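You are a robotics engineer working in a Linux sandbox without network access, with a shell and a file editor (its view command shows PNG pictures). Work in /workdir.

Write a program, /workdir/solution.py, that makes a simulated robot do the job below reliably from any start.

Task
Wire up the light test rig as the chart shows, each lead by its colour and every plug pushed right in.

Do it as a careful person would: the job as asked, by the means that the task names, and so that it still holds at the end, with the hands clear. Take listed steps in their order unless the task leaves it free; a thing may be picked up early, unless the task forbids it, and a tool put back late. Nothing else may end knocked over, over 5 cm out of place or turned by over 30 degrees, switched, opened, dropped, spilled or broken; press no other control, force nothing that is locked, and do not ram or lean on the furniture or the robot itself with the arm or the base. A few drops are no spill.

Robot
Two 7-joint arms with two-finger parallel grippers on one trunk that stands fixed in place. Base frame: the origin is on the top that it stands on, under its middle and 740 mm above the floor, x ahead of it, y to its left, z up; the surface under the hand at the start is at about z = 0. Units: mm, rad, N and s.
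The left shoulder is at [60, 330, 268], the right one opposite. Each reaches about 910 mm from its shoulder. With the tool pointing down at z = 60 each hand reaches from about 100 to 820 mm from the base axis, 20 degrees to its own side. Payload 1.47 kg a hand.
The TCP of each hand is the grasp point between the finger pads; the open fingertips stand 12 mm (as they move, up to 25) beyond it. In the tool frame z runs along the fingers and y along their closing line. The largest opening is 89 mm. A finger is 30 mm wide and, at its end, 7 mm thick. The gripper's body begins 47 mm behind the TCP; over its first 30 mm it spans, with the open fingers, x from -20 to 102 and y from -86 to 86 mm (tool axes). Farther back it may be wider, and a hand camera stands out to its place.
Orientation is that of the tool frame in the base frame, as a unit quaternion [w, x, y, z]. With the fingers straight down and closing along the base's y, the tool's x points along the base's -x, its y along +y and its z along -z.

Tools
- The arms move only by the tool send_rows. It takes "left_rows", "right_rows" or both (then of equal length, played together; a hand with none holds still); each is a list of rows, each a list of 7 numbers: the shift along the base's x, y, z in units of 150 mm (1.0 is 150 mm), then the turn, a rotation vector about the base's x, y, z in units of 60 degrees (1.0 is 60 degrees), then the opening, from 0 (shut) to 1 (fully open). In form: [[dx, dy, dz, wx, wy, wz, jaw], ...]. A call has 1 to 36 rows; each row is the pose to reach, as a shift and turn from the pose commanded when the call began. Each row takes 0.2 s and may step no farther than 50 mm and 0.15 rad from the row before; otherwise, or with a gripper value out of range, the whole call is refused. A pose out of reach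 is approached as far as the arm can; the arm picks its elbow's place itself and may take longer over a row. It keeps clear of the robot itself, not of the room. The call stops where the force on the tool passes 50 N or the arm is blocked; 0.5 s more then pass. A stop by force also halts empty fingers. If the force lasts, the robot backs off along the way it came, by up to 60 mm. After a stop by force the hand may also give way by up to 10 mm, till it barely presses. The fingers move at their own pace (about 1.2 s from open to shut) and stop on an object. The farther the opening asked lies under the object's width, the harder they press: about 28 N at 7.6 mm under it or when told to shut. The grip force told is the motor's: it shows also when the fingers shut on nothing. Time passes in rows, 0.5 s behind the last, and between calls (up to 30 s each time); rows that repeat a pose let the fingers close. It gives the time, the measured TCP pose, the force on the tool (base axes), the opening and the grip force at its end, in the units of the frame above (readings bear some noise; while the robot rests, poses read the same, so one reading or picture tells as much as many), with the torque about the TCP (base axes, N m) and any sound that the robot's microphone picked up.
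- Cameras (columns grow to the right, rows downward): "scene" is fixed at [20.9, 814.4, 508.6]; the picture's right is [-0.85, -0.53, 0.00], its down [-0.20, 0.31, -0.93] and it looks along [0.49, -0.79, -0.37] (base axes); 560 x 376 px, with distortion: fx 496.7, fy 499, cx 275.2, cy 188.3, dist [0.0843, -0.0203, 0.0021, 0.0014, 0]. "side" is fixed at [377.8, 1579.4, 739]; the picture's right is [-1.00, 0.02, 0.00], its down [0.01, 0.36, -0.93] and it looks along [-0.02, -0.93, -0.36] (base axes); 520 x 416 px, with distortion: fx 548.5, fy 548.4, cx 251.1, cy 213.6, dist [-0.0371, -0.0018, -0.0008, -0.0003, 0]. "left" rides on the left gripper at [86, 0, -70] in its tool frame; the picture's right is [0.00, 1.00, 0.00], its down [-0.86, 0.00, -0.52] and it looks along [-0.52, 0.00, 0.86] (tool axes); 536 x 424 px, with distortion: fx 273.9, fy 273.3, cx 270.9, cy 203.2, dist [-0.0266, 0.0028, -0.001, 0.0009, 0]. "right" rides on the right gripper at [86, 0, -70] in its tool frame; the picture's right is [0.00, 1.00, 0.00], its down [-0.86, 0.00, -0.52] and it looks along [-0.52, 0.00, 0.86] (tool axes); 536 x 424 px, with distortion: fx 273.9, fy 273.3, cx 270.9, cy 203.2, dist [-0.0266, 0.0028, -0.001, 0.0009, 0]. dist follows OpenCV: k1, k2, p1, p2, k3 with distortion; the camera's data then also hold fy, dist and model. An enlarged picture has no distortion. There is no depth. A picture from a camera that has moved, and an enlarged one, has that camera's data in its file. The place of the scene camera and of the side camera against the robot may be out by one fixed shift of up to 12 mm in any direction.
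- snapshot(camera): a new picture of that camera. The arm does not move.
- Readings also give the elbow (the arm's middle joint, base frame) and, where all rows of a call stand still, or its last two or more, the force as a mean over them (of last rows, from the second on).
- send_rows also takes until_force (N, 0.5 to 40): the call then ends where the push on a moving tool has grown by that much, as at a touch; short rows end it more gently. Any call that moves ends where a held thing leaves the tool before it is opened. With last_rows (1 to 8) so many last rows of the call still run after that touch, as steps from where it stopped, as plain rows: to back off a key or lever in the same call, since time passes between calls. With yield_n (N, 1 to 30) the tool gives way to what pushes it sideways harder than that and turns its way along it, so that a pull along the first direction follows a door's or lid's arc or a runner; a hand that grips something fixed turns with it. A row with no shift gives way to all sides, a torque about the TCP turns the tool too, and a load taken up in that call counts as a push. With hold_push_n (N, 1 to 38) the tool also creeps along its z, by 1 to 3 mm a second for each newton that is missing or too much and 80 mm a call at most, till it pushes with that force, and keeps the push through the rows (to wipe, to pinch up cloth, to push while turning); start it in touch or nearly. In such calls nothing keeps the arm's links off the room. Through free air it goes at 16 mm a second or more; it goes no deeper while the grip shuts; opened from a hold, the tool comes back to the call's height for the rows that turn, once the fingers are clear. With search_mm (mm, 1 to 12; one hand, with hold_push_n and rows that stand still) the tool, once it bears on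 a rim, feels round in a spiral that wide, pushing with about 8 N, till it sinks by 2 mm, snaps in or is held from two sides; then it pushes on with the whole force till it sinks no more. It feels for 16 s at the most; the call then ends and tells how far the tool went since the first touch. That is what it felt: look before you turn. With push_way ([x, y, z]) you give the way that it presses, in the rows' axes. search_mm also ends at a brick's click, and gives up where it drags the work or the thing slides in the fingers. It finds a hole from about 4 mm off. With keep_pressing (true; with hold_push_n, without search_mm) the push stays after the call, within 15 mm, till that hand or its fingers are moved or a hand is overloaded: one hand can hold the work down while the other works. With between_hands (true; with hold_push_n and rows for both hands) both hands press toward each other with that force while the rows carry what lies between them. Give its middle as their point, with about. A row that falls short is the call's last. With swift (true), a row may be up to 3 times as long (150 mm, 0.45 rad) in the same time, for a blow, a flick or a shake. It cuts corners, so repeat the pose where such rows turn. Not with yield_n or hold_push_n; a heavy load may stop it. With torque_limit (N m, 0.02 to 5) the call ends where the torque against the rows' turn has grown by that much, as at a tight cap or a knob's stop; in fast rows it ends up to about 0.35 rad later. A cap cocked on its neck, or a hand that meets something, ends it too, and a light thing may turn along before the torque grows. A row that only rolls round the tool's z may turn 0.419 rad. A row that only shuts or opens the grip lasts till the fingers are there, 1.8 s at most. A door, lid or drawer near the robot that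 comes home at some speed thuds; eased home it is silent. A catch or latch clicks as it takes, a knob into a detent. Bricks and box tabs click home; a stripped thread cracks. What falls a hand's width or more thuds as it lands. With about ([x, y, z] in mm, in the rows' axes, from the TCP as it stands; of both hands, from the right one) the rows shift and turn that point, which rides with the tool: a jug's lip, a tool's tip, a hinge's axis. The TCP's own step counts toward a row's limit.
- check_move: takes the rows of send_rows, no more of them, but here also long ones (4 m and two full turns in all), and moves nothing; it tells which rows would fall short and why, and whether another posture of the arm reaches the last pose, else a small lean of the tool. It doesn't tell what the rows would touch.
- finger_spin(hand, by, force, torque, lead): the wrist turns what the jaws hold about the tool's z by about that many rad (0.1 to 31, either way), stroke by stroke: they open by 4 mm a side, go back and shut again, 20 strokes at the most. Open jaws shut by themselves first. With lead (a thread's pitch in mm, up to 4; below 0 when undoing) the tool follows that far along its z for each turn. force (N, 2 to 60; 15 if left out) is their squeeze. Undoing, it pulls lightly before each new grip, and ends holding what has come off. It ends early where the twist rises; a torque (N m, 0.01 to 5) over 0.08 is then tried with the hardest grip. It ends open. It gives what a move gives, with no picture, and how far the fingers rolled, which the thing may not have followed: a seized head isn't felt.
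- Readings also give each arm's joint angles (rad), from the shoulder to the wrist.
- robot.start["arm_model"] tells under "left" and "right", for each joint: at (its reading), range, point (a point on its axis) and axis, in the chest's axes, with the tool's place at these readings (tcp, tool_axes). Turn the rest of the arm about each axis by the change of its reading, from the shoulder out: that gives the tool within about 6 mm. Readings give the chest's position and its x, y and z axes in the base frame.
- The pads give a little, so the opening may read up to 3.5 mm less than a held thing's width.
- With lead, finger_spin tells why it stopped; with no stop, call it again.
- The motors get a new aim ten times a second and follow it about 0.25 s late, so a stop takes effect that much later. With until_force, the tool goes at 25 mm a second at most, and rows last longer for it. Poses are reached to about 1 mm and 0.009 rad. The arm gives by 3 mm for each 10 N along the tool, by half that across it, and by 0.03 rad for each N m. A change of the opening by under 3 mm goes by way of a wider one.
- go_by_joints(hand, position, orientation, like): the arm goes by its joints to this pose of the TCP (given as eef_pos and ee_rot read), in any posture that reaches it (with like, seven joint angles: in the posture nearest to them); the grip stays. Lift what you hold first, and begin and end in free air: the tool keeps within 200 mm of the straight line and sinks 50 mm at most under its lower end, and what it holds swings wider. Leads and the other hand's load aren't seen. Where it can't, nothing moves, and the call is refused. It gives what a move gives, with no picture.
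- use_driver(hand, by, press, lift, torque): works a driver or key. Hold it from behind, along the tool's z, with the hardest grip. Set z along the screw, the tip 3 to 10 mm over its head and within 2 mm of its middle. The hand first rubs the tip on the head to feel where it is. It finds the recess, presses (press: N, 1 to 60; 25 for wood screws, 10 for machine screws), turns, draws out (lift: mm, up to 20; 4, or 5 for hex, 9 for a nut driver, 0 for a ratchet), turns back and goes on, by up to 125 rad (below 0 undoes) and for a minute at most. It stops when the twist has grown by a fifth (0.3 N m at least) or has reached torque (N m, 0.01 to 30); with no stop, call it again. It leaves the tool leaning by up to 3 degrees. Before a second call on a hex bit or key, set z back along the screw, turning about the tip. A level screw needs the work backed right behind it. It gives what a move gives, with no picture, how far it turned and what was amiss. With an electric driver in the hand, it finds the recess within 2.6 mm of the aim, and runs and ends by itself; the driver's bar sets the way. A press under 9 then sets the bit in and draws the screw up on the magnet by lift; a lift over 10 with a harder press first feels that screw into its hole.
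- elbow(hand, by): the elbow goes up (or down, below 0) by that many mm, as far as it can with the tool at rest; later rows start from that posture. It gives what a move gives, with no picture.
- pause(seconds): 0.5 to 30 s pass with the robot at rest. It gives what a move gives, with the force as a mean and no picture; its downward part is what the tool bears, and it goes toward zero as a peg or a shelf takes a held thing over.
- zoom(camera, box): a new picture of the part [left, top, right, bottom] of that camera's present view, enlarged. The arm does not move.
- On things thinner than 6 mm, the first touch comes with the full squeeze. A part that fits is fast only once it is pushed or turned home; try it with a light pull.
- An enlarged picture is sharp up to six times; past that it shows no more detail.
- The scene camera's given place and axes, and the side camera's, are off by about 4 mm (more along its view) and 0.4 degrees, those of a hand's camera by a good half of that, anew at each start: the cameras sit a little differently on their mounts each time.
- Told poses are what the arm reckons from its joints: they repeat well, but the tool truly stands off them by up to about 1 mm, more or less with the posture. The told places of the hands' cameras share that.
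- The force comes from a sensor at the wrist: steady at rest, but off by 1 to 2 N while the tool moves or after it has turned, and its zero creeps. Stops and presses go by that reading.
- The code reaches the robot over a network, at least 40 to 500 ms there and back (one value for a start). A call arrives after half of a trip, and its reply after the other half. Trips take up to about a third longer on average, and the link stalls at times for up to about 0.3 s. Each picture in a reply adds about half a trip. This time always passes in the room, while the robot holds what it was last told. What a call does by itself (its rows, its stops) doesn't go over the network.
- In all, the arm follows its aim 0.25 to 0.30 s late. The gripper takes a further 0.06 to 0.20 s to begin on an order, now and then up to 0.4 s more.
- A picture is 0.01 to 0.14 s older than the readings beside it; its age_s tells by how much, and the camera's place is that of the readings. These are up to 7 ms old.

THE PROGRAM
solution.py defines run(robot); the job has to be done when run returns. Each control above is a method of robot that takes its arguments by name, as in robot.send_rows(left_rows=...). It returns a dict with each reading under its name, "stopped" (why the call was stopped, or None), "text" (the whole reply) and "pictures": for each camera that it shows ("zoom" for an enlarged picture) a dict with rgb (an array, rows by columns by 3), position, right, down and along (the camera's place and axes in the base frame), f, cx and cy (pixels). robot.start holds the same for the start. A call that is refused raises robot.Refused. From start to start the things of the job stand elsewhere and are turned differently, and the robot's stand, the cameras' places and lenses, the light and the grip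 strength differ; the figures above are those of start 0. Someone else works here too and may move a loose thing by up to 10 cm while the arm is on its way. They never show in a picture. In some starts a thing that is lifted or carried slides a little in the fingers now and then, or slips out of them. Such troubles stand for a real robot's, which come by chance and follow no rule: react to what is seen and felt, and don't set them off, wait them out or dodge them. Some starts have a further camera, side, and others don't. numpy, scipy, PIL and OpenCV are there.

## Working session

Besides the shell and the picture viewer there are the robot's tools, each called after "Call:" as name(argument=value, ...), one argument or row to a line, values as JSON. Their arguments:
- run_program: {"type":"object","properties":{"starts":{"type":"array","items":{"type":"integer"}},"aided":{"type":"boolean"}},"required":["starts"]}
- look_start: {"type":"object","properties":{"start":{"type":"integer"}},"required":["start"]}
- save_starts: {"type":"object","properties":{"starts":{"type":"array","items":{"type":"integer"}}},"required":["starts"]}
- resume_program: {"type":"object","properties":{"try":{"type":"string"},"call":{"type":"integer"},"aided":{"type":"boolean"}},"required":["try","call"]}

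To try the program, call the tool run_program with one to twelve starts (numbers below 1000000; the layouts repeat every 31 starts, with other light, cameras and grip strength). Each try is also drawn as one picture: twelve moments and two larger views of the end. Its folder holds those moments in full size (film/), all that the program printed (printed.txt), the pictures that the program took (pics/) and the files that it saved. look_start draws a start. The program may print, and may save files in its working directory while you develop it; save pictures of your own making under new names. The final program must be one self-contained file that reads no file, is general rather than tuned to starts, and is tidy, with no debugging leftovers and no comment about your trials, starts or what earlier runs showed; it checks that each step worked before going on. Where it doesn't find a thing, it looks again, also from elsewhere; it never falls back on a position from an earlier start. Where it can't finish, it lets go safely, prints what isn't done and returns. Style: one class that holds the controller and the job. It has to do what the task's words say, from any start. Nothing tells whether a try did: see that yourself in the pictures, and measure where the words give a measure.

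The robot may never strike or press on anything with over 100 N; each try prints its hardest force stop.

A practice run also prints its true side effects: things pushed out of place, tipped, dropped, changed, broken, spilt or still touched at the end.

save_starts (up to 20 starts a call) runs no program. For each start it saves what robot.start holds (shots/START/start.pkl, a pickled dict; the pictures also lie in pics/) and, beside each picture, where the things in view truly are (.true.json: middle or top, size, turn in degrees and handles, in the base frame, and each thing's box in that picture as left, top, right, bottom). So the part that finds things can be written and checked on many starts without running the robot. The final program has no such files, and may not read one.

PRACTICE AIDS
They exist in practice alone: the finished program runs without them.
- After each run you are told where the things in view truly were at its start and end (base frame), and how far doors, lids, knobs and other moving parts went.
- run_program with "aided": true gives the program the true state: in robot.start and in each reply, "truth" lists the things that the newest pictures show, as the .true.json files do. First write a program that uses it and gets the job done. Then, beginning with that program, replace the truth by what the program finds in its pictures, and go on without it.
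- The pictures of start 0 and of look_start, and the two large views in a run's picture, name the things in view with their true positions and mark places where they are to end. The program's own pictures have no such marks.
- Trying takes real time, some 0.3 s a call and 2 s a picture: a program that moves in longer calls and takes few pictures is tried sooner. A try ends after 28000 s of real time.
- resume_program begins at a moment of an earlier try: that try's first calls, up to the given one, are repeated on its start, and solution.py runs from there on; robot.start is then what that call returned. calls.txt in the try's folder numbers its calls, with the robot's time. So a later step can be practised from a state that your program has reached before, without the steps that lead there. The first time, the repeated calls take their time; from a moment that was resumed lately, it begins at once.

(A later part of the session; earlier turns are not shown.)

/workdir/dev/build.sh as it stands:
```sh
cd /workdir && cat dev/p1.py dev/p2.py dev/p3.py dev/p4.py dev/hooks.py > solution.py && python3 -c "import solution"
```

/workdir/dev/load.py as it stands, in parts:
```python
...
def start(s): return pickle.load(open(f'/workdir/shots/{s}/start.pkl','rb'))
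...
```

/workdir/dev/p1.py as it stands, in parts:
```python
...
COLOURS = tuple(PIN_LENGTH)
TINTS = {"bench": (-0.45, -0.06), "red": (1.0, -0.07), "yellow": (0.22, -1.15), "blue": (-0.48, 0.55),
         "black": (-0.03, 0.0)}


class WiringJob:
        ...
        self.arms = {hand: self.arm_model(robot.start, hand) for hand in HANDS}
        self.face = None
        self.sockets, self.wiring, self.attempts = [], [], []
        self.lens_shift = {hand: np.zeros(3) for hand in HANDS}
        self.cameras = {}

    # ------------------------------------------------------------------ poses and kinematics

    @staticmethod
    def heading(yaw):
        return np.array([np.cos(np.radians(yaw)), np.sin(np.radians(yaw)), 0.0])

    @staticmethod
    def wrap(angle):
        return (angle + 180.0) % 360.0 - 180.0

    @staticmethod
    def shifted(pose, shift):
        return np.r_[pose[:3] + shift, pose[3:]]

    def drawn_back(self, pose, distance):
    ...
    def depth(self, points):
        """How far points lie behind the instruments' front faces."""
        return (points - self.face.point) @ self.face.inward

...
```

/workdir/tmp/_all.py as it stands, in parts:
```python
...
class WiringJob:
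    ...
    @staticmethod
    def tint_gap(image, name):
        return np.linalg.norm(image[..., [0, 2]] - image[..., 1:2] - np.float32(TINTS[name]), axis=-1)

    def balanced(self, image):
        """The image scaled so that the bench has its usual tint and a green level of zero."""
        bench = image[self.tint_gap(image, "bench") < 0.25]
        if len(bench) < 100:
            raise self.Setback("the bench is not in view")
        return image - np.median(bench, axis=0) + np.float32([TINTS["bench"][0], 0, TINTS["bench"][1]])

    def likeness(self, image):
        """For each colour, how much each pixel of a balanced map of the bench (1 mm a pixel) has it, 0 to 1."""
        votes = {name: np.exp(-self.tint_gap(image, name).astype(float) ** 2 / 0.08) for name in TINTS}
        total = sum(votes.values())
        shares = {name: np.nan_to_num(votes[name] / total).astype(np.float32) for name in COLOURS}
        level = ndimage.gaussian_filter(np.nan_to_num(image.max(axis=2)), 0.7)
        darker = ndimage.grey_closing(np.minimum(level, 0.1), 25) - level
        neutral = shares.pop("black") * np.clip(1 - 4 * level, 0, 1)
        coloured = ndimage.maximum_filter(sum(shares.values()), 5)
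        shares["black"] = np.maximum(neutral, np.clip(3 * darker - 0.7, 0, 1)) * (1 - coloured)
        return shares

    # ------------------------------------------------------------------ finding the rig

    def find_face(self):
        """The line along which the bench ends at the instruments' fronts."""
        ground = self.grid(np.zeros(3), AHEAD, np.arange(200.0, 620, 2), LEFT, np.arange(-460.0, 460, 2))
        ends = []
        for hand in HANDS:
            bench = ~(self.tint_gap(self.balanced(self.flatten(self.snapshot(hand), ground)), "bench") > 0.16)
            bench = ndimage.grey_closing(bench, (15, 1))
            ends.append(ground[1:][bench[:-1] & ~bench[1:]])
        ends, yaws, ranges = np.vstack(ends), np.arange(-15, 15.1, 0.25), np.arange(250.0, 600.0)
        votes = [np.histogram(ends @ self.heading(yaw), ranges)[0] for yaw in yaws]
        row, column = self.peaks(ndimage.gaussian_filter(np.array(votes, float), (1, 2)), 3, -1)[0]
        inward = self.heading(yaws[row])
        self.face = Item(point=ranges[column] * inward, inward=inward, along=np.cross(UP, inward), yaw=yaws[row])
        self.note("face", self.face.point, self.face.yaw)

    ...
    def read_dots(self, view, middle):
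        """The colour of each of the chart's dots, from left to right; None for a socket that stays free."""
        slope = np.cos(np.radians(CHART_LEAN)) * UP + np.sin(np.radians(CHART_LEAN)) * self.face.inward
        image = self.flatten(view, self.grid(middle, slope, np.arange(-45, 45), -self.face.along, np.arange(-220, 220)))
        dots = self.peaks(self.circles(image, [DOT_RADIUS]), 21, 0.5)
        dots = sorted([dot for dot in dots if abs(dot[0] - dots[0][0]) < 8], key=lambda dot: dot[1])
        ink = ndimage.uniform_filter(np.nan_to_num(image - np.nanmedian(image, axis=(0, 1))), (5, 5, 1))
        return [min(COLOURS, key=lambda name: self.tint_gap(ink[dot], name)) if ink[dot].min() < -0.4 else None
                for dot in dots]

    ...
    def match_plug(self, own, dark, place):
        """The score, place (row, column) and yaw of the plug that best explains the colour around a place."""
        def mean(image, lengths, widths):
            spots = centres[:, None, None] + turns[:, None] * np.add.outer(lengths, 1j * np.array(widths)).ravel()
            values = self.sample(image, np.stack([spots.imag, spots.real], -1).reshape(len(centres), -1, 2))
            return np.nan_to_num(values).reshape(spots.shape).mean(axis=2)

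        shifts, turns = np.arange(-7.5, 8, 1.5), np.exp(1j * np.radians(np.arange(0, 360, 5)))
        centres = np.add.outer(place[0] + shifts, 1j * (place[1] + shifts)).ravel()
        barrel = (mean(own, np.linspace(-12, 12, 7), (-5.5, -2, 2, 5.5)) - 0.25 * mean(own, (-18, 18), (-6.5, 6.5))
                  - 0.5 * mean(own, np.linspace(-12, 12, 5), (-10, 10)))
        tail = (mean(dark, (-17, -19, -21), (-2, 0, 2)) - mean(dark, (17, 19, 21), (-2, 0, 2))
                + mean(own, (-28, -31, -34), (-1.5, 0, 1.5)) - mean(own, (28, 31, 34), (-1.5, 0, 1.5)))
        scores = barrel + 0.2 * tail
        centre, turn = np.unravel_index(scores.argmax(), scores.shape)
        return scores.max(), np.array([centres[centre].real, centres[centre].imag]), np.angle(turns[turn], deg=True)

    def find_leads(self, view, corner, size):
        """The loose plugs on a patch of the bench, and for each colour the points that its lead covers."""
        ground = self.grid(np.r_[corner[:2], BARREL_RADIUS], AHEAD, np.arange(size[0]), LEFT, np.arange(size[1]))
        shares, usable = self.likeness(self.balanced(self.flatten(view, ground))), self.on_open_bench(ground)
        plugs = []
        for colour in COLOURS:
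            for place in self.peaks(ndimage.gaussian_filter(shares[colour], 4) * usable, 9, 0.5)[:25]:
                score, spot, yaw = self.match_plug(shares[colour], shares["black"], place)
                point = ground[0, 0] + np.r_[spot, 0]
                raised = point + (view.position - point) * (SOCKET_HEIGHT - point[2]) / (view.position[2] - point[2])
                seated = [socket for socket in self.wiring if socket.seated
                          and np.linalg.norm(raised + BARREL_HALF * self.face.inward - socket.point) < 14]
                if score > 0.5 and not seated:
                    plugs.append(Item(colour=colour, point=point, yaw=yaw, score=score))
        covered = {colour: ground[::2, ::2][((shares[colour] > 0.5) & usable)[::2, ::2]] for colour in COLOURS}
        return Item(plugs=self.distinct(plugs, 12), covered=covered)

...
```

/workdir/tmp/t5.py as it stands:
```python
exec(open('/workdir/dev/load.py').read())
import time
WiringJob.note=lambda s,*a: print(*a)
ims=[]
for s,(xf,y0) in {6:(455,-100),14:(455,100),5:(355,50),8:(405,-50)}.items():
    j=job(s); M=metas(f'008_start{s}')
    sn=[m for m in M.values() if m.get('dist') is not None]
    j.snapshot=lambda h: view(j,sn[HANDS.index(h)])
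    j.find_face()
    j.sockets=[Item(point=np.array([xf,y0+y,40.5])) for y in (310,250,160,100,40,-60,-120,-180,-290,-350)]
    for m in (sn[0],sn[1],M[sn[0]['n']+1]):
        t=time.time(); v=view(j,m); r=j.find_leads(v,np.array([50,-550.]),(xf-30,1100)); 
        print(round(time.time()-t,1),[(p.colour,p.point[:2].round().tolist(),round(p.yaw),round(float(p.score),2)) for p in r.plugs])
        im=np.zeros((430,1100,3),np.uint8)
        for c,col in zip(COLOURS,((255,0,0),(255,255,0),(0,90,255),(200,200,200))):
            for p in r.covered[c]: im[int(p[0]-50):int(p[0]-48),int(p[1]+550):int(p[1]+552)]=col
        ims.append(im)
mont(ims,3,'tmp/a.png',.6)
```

View /workdir/tmp/a.png

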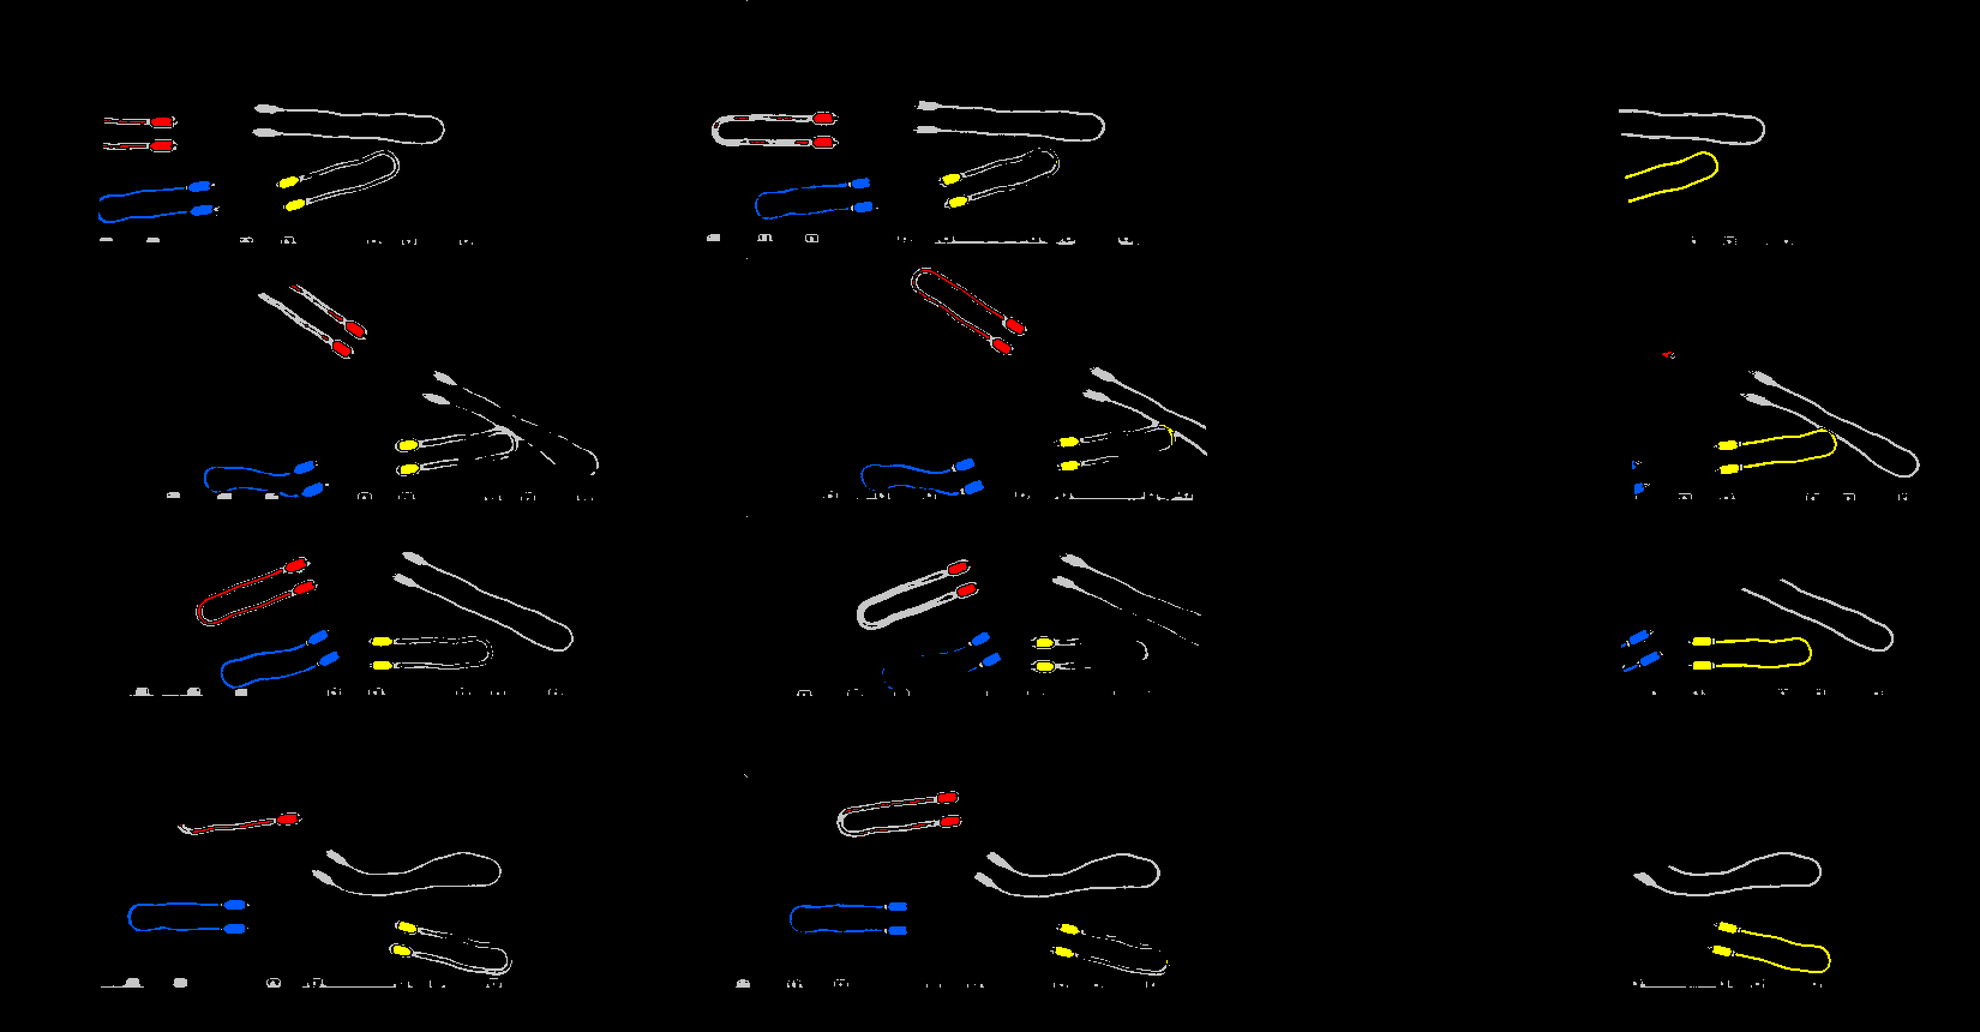

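```bash
cd /workdir && cat > dev/ed.py <<'EOF'
def rep(part, old, new, n=1):
    f=f'/workdir/dev/{part}.py'; s=open(f).read()
    assert s.count(old)==n, (part, s.count(old), old)
    open(f,'w').write(s.replace(old,new))
def method(part, name, new):
    import re
    f=f'/workdir/dev/{part}.py'; s=open(f).read()
    m=re.search(r'(    @staticmethod\n)?    def '+name+r'\(.*?\n(?=\n    def |\n    @|\n    # ---|\n?\Z)', s, re.S)
    assert m, name
    open(f,'w').write(s[:m.start()]+new.lstrip('\n')+s[m.end()+(0 if new else 1):])
EOF
python3 - <<'EOF'
exec(open('/workdir/dev/ed.py').read())
method('p3','likeness','''
    def likeness(self, image):
        """For each colour, how much each pixel of a balanced map of the bench (1 mm a pixel) has it, 0 to 1."""
        def vote(tint):
            return np.exp(-self.tint_gap(image, tint).astype(float) ** 2 / 0.06)

        votes = {name: vote(tint) + vote(THIN_TINTS.get(name, tint)) for name, tint in TINTS.items()}
        total = sum(votes.values())
        shares = {name: np.nan_to_num(votes[name] / total).astype(np.float32) for name in COLOURS}
        level = ndimage.gaussian_filter(np.nan_to_num(image.max(axis=2)), 0.7)
        neutral = shares.pop("black") * np.clip(1 - 4 * level, 0, 1)
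        dark = np.clip(3 * (ndimage.grey_closing(np.minimum(level, 0.1), 25) - level) - 0.7, 0, 1)
        coloured = sum(shares.values())
        shares["black"] = np.maximum(neutral * (1 - ndimage.maximum_filter(coloured, 9)), dark * (1 - coloured))
        return shares
''')
method('p3','tint_gap','''
    @staticmethod
    def tint_gap(image, tint):
        return np.linalg.norm(image[..., [0, 2]] - image[..., 1:2] - np.float32(tint), axis=-1)
''')
rep('p3','self.tint_gap(image, "bench")','self.tint_gap(image, TINTS["bench"])')
rep('p3','ground)), "bench")','ground)), TINTS["bench"])')
rep('p3','self.tint_gap(ink[dot], name)','self.tint_gap(ink[dot], TINTS[name])')
rep('p1','''         "black": (-0.03, 0.0)}
''','''         "black": (-0.03, 0.0)}
THIN_TINTS = {"red": (0.45, -0.07), "yellow": (0.05, -0.6)}
''')
rep('p3','''        barrel = (mean(own, np.linspace(-12, 12, 7), (-5.5, -2, 2, 5.5)) - 0.25 * mean(own, (-18, 18), (-6.5, 6.5))
                  - 0.5 * mean(own, np.linspace(-12, 12, 5), (-10, 10)))
''','''        length = np.linspace(-12, 12, 7)
        barrel = (np.min([mean(own, length, (width,)) for width in (-4.5, 0, 4.5)], axis=0)
                  - 0.25 * mean(own, (-18, 18), (-6.5, 6.5)) - 0.5 * mean(own, length, (-10, 10)))
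''')
rep('p3','if score > 0.5 and not seated:','if score > 0.55 and self.depth(point) < -6 and not seated:')
EOF
sh dev/build.sh; python3 tmp/t5.py | cut -c1-600
```

```text
face [457.98  -4.     0.  ] -0.5
0.4 [('red', [252.0, -282.0], 90, 1.27), ('yellow', [353.0, -70.0], -75, 1.26), ('red', [292.0, -281.0], 90, 1.22), ('yellow', [390.0, -57.0], -70, 1.22), ('blue', [360.0, -218.0], 95, 1.19), ('blue', [400.0, -216.0], 95, 1.13), ('black', [270.0, -112.0], -95, 1.11), ('black', [230.0, -108.0], -95, 1.09), ('yellow', [342.0, -34.0], 95, 0.63), ('yellow', [380.0, -22.0], 95, 0.59)]
0.4 [('red', [287.0, -280.0], 90, 1.35), ('red', [247.0, -280.0], 90, 1.33), ('blue', [355.0, -216.0], 95, 1.27), ('yellow', [347.0, -64.0], -70, 1.23), ('blue', [394.0, -211.0], 95, 1.22), ('yellow', [385.0, -54.0], -75, 1.19), ('black', [226.0, -107.0], -90, 1.09), ('black', [265.0, -108.0], -95, 1.09)]
0.3 []
face [454.    -1.98   0.  ] -0.25
0.4 [('red', [168.0, 40.0], 55, 1.35), ('red', [200.0, 18.0], 55, 1.33), ('yellow', [361.0, 129.0], -85, 1.19), ('yellow', [401.0, 132.0], -80, 1.17), ('blue', [399.0, -45.0], 110, 1.12), ('blue', [436.0, -29.0], 110, 1.07), ('black', [246.0, 182.0], -120, 0.73), ('black', [284.0, 173.0], -110, 0.69), ('yellow', [395.0, 170.0], 90, 0.56)]
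0.7 [('red', [197.0, 18.0], 55, 1.36), ('red', [164.0, 42.0], 55, 1.34), ('blue', [393.0, -42.0], 110, 1.26), ('blue', [431.0, -28.0], 110, 1.23), ('yellow', [395.0, 133.0], -80, 1.21), ('yellow', [356.0, 131.0], -85, 1.18), ('black', [242.0, 182.0], -115, 1.07), ('black', [278.0, 174.0], -110, 1.05)]
0.4 [('yellow', [361.0, 130.0], -85, 1.37), ('yellow', [401.0, 132.0], -80, 1.36), ('black', [250.0, 186.0], -115, 1.14), ('black', [284.0, 175.0], -110, 1.11), ('blue', [427.0, -22.0], 15, 0.69)]
face [351.     1.53   0.  ] 0.25
0.4 [('yellow', [298.0, 87.0], -90, 1.34), ('yellow', [258.0, 86.0], -90, 1.31), ('red', [169.0, -44.0], 110, 1.3), ('red', [131.0, -58.0], 110, 1.29), ('blue', [251.0, -22.0], 120, 1.24), ('blue', [287.0, -2.0], 115, 1.24), ('black', [155.0, 122.0], -115, 1.1), ('black', [118.0, 137.0], -115, 0.99), ('black', [344.0, -314.0], 115, 0.71), ('yellow', [298.0, 124.0], 100, 0.61), ('yellow', [258.0, 124.0], 80, 0.58)]
0.4 [('red', [173.0, -40.0], 110, 1.35), ('red', [136.0, -54.0], 110, 1.34), ('yellow', [260.0, 89.0], -90, 1.18), ('yellow', [300.0, 92.0], -90, 1.17), ('blue', [254.0, -17.0], 115, 1.16), ('blue', [289.0, 1.0], 115, 1.15), ('black', [158.0, 120.0], -115, 1.05), ('black', [122.0, 136.0], -115, 1.04)]
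0.3 [('yellow', [298.0, 87.0], -90, 1.38), ('yellow', [258.0, 86.0], -90, 1.38), ('blue', [287.0, -2.0], 120, 1.32), ('blue', [251.0, -20.0], 120, 1.27)]
face [408.   0.   0.] 0.0
0.3 [('red', [124.0, -73.0], 100, 1.27), ('blue', [267.0, -161.0], 90, 1.21), ('yellow', [306.0, 129.0], -105, 1.2), ('yellow', [343.0, 118.0], -105, 1.2), ('blue', [307.0, -160.0], 90, 1.19), ('black', [186.0, 6.0], -125, 1.05), ('black', [220.0, -15.0], -125, 1.02), ('black', [397.0, -248.0], 95, 0.6)]
0.3 [('red', [90.0, -72.0], 95, 1.35), ('red', [126.0, -68.0], 100, 1.33), ('blue', [270.0, -155.0], 90, 1.28), ('blue', [310.0, -156.0], 90, 1.24), ('yellow', [346.0, 122.0], -105, 1.22), ('yellow', [307.0, 132.0], -105, 1.21), ('black', [190.0, 10.0], -125, 1.13), ('black', [225.0, -12.0], -120, 1.1)]
0.3 [('yellow', [342.0, 118.0], -105, 1.35), ('yellow', [305.0, 130.0], -105, 1.34), ('black', [224.0, -9.0], -120, 1.21)]
```

Call:
run_program(
  starts=[0,1,5,8],
  aided=true,
)

```text
start 0: the program ran to its end; ended at 11 s after 5 calls; force stops 0; side effects: none; picture: runs/010_start0/film.png
truly, at the start (base frame, mm): red lead middle [250.0, -282.0, 3.0]; red plug middle [225.0, -178.0, 7.0], turned 2.0 degrees; red plug middle [265.0, -176.0, 7.0], turned 3.0 degrees; yellow lead middle [316.0, 85.0, 3.0]; yellow plug middle [315.0, -22.0, 7.0], turned 10.0 degrees; yellow plug middle [354.0, -15.0, 7.0], turned -160.0 degrees; blue lead middle [378.0, -256.0, 3.0]; blue plug middle [363.0, -148.0, 7.0], turned 179.0 degrees; blue plug middle [403.0, -150.0, 7.0], turned -3.0 degrees; black lead middle [188.0, 113.0, 2.0]; black plug middle [229.0, -51.0, 7.0], turned 21.0 degrees; black plug middle [266.0, -36.0, 7.0], turned 21.0 degrees
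truly, at the end (base frame, mm): red lead middle [250.0, -282.0, 3.0]; red plug middle [225.0, -178.0, 7.0], turned 2.0 degrees; red plug middle [265.0, -176.0, 7.0], turned 3.0 degrees; yellow lead middle [316.0, 85.0, 3.0]; yellow plug middle [315.0, -22.0, 7.0], turned 10.0 degrees; yellow plug middle [354.0, -15.0, 7.0], turned -160.0 degrees; blue lead middle [378.0, -256.0, 3.0]; blue plug middle [363.0, -148.0, 7.0], turned 179.0 degrees; blue plug middle [403.0, -150.0, 7.0], turned -3.0 degrees; black lead middle [188.0, 113.0, 2.0]; black plug middle [229.0, -51.0, 7.0], turned 21.0 degrees; black plug middle [266.0, -36.0, 7.0], turned 21.0 degrees
Trying again: no safe way for the right arm.
Trying again: no safe way for the right arm.
Trying again: no safe way for the right arm.
Trying again: no safe way for the right arm.
Trying again: no safe way for the right arm.
Trying again: no safe way for the right arm.
Trying again: no safe way for the right arm.
Trying again: no safe way for the right arm.
Trying again: no safe way for the right arm.
Trying again: no safe way for the right arm.
Trying again: no safe way for the right arm.
Trying again: no safe way for the right arm.
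Trying again: no safe way for the right arm.
Trying again: no safe way for the right arm.
Trying again: no safe way for the right arm.
Trying again: no safe way for the right arm.
Trying again: no safe way for the right arm.
Trying again: no safe way for the right arm.
Trying again: no safe way for the right arm.
Trying again: no safe way for the right arm.
Trying again: no safe way for the right arm.
Trying again: no safe way for the right arm.
Trying again: no safe way for the right arm.
Trying again: no safe way for the right arm.
Trying again: no safe way for the right arm.
Trying again: no safe way for the right arm.
Trying again: no safe way for the right arm.
Trying again: no safe way for the right arm.
Trying again: no safe way for the right arm.
Trying again: no safe way for the right arm.
Trying again: no safe way for the right arm.
Trying again: no safe way for the right arm.
Trying again: no safe way for the right arm.
Trying again: no safe way for the right arm.
Trying again: no safe way for the right arm.
Trying again: no safe way for the right arm.
Trying again: no safe way for the right arm.
Trying again: no safe way for the right arm.
Trying again: no safe way for the right arm.
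Trying again: no safe way for the right arm.

start 1: the program crashed; ended at 230 s after 138 calls; force stops 0; side effects: rig red lead is still touched; picture: runs/010_start1/film.png
truly, at the start (base frame, mm): red lead middle [191.0, -207.0, 3.0]; red plug middle [210.0, -102.0, 7.0], turned -22.0 degrees; red plug middle [248.0, -116.0, 7.0], turned -21.0 degrees; yellow lead middle [413.0, 216.0, 3.0]; yellow plug middle [359.0, 126.0, 7.0], turned -25.0 degrees; yellow plug middle [395.0, 109.0, 7.0], turned -24.0 degrees; blue lead middle [301.0, -199.0, 3.0]; blue plug middle [345.0, -99.0, 7.0], turned 147.0 degrees; blue plug middle [378.0, -122.0, 7.0], turned -35.0 degrees; black lead middle [275.0, 208.0, 2.0]; black plug middle [306.0, 42.0, 7.0], turned 17.0 degrees; black plug middle [344.0, 54.0, 7.0], turned 17.0 degrees; cartridge fuse middle [373.0, 454.0, 19.0], turned -90.0 degrees; cartridge fuse middle [328.0, 454.0, 19.0], turned -90.0 degrees; red link plug middle [275.0, 458.0, 26.0], turned -90.0 degrees; red link plug middle [225.0, 458.0, 26.0], turned -90.0 degrees
truly, at the end (base frame, mm): red lead middle [301.0, 67.0, 29.0]; red plug middle [239.0, -79.0, 7.0], turned -175.0 degrees; red plug middle [440.0, 160.0, 43.0], turned -132.0 degrees; yellow lead middle [344.0, 17.0, 27.0]; yellow plug middle [440.0, -60.0, 43.0], turned -71.0 degrees; yellow plug middle [440.0, 100.0, 43.0], turned 80.0 degrees; blue lead middle [349.0, -236.0, 23.0]; blue plug middle [443.0, -290.0, 42.0], turned -94.0 degrees; blue plug middle [443.0, -180.0, 42.0], turned -96.0 degrees; black lead middle [275.0, 208.0, 2.0]; black plug middle [306.0, 43.0, 7.0], turned 18.0 degrees; black plug middle [344.0, 54.0, 7.0], turned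 17.0 degrees
Trying again: no safe way for the left arm.
Trying again: no safe way for the right arm.
Trying again: no safe way for the right arm.
Trying again: no safe way for the right arm.
Trying again: no safe way for the right arm.
Trying again: no safe way for the right arm.
Trying again: no safe way for the right arm.
Trying again: no safe way for the right arm.
Trying again: no safe way for the right arm.
Trying again: no safe way for the right arm.
Trying again: no safe way for the right arm.
Trying again: no safe way for the right arm.
Trying again: no safe way for the right arm.
Trying again: no safe way for the right arm.
Trying again: no safe way for the right arm.
Trying again: no safe way for the right arm.
Trying again: no safe way for the right arm.
Trying again: no safe way for the right arm.
Trying again: no safe way for the right arm.
Trying again: no safe way for the right arm.
Trying again: no safe way for the right arm.
Trying again: no safe way for the right arm.
Trying again: no safe way for the right arm.
Trying again: no safe way for the right arm.
Trying again: no safe way for the right arm.
Trying again: no safe way for the right arm.
Trying again: no safe way for the right arm.
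Trying again: no safe way for the right arm.
Trying again: no safe way for the right arm.
Trying again: no safe way for the right arm.
Trying again: no safe way for the right arm.
Trying again: no safe way for the right arm.
Trying again: no safe way for the right arm.
Trying again: no safe way for the right arm.
Traceback (most recent call last):
  File "solution.py", line 1092, in run
    spy = Spy(robot); spy.job = DevJob(spy); spy.job.work()
                                             ~~~~~~~~~~~~^^
  File "solution.py", line 1025, in work
    self.let_go()
    ~~~~~~~~~~~^^
  File "solution.py", line 992, in let_go
    self.park(hand)
    ~~~~~~~~~^^^^^^
  File "solution.py", line 766, in park
    self.follow(hand, self.route(hand, [PARK[hand]], self.opening[hand], lead_in=lead_in))
    ~~~~~~~~~~~^^^^^^^^^^^^^^^^^^^^^^^^^^^^^^^^^^^^^^^^^^^^^^^^^^^^^^^^^^^^^^^^^^^^^^^^^^^
  File "solution.py", line 287, in follow
    raise self.Setback(f"no safe way for the {hand} arm")
<run_path>.WiringJob.Setback: no safe way for the right arm

start 5: the program ran to its end; ended at 356 s after 289 calls; force stops 0; side effects: none; picture: runs/010_start5/film.png
truly, at the start (base frame, mm): red lead middle [193.0, -145.0, 3.0]; red plug middle [137.0, -53.0, 7.0], turned 20.0 degrees; red plug middle [175.0, -39.0, 7.0], turned 21.0 degrees; yellow lead middle [282.0, 194.0, 3.0]; yellow plug middle [263.0, 89.0, 7.0], turned 0.0 degrees; yellow plug middle [303.0, 89.0, 7.0], turned -170.0 degrees; blue lead middle [307.0, -106.0, 3.0]; blue plug middle [255.0, -14.0, 7.0], turned -153.0 degrees; blue plug middle [291.0, 4.0, 7.0], turned 27.0 degrees; black lead middle [211.0, 283.0, 2.0]; black plug middle [124.0, 139.0, 7.0], turned -25.0 degrees; black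 plug middle [160.0, 123.0, 7.0], turned -25.0 degrees
truly, at the end (base frame, mm): red lead middle [193.0, -145.0, 3.0]; red plug middle [137.0, -53.0, 7.0], turned 20.0 degrees; red plug middle [175.0, -39.0, 7.0], turned 21.0 degrees; yellow lead middle [282.0, 194.0, 3.0]; yellow plug middle [263.0, 89.0, 7.0], turned 0.0 degrees; yellow plug middle [303.0, 89.0, 7.0], turned -170.0 degrees; blue lead middle [307.0, -106.0, 3.0]; blue plug middle [255.0, -14.0, 7.0], turned -153.0 degrees; blue plug middle [291.0, 4.0, 7.0], turned 27.0 degrees; black lead middle [211.0, 283.0, 2.0]; black plug middle [124.0, 139.0, 7.0], turned -25.0 degrees; black plug middle [160.0, 123.0, 7.0], turned -25.0 degrees
d one.
Trying again: stopped in row 5 (right hand): the arm was blocked; the commanded pose is now the measured one.
Trying again: stopped in row 4 (right hand): the arm was blocked (forearm on something outside); the commanded pose is now the measured one.
Trying again: stopped in row 4 (right hand): the arm was blocked (forearm on something outside); the commanded pose is now the measured one.
Trying again: stopped in row 4 (right hand): the arm was blocked (forearm on something outside); the commanded pose is now the measured one.
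Trying again: stopped in row 4 (right hand): the arm was blocked; the commanded pose is now the measured one.
Trying again: stopped in row 4 (right hand): the arm was blocked (forearm on something outside); the commanded pose is now the measured one.
Trying again: stopped in row 4 (right hand): the arm was blocked (forearm on something outside); the commanded pose is now the measured one.
Trying again: stopped in row 4 (right hand): the arm was blocked; the commanded pose is now the measured one.
Trying again: stopped in row 4 (right hand): the arm was blocked; the commanded pose is now the measured one.
Trying again: stopped in row 4 (right hand): the arm was blocked; the commanded pose is now the measured one.
Trying again: stopped in row 4 (right hand): the arm was blocked (forearm on something outside); the commanded pose is now the measured one.
Trying again: stopped in row 5 (right hand): the arm was blocked (forearm on something outside); the commanded pose is now the measured one.
Trying again: stopped in row 4 (right hand): the arm was blocked (forearm on something outside); the commanded pose is now the measured one.
Trying again: stopped in row 4 (right hand): the arm was blocked (forearm on something outside); the commanded pose is now the measured one.
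Trying again: stopped in row 4 (right hand): the arm was blocked (forearm on something outside); the commanded pose is now the measured one.
Trying again: stopped in row 4 (right hand): the arm was blocked (forearm on something outside); the commanded pose is now the measured one.
Trying again: stopped in row 4 (right hand): the arm was blocked (forearm on something outside); the commanded pose is now the measured one.
Trying again: stopped in row 5 (right hand): the arm was blocked; the commanded pose is now the measured one.
Trying again: stopped in row 5 (right hand): the arm was blocked (forearm on something outside); the commanded pose is now the measured one.

start 8: the program ran to its end; ended at 9 s after 5 calls; force stops 0; side effects: none; picture: runs/010_start8/film.png
truly, at the start (base frame, mm): red lead middle [118.0, -173.0, 3.0]; red plug middle [85.0, -71.0, 7.0], turned 6.0 degrees; red plug middle [125.0, -66.0, 7.0], turned 7.0 degrees; yellow lead middle [349.0, 230.0, 3.0]; yellow plug middle [305.0, 133.0, 7.0], turned -14.0 degrees; yellow plug middle [344.0, 123.0, 7.0], turned 176.0 degrees; blue lead middle [289.0, -258.0, 3.0]; blue plug middle [268.0, -151.0, 7.0], turned -178.0 degrees; blue plug middle [308.0, -151.0, 7.0], turned 0.0 degrees; black lead middle [220.0, 159.0, 2.0]; black plug middle [187.0, 11.0, 7.0], turned -33.0 degrees; black plug middle [221.0, -10.0, 7.0], turned -33.0 degrees; cartridge fuse middle [323.0, 404.0, 19.0], turned -90.0 degrees; cartridge fuse middle [278.0, 404.0, 19.0], turned -90.0 degrees; red link plug middle [225.0, 408.0, 26.0], turned -90.0 degrees
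truly, at the end (base frame, mm): red lead middle [118.0, -173.0, 3.0]; red plug middle [85.0, -71.0, 7.0], turned 6.0 degrees; red plug middle [125.0, -66.0, 7.0], turned 7.0 degrees; yellow lead middle [349.0, 230.0, 3.0]; yellow plug middle [305.0, 133.0, 7.0], turned -14.0 degrees; yellow plug middle [344.0, 123.0, 7.0], turned 176.0 degrees; blue lead middle [289.0, -258.0, 3.0]; blue plug middle [268.0, -151.0, 7.0], turned -178.0 degrees; blue plug middle [308.0, -151.0, 7.0], turned 0.0 degrees; black lead middle [220.0, 159.0, 2.0]; black plug middle [187.0, 11.0, 7.0], turned -33.0 degrees; black plug middle [221.0, -10.0, 7.0], turned -33.0 degrees
Trying again: no safe way for the right arm.
Trying again: no safe way for the right arm.
Trying again: no safe way for the right arm.
Trying again: no safe way for the right arm.
Trying again: no safe way for the right arm.
Trying again: no safe way for the right arm.
Trying again: no safe way for the right arm.
Trying again: no safe way for the right arm.
Trying again: no safe way for the right arm.
Trying again: no safe way for the right arm.
Trying again: no safe way for the right arm.
Trying again: no safe way for the right arm.
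Trying again: no safe way for the right arm.
Trying again: no safe way for the right arm.
Trying again: no safe way for the right arm.
Trying again: no safe way for the right arm.
Trying again: no safe way for the right arm.
Trying again: no safe way for the right arm.
Trying again: no safe way for the right arm.
Trying again: no safe way for the right arm.
Trying again: no safe way for the right arm.
Trying again: no safe way for the right arm.
Trying again: no safe way for the right arm.
Trying again: no safe way for the right arm.
Trying again: no safe way for the right arm.
Trying again: no safe way for the right arm.
Trying again: no safe way for the right arm.
Trying again: no safe way for the right arm.
Trying again: no safe way for the right arm.
Trying again: no safe way for the right arm.
Trying again: no safe way for the right arm.
Trying again: no safe way for the right arm.
Trying again: no safe way for the right arm.
Trying again: no safe way for the right arm.
Trying again: no safe way for the right arm.
Trying again: no safe way for the right arm.
Trying again: no safe way for the right arm.
Trying again: no safe way for the right arm.
Trying again: no safe way for the right arm.
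Trying again: no safe way for the right arm.
```

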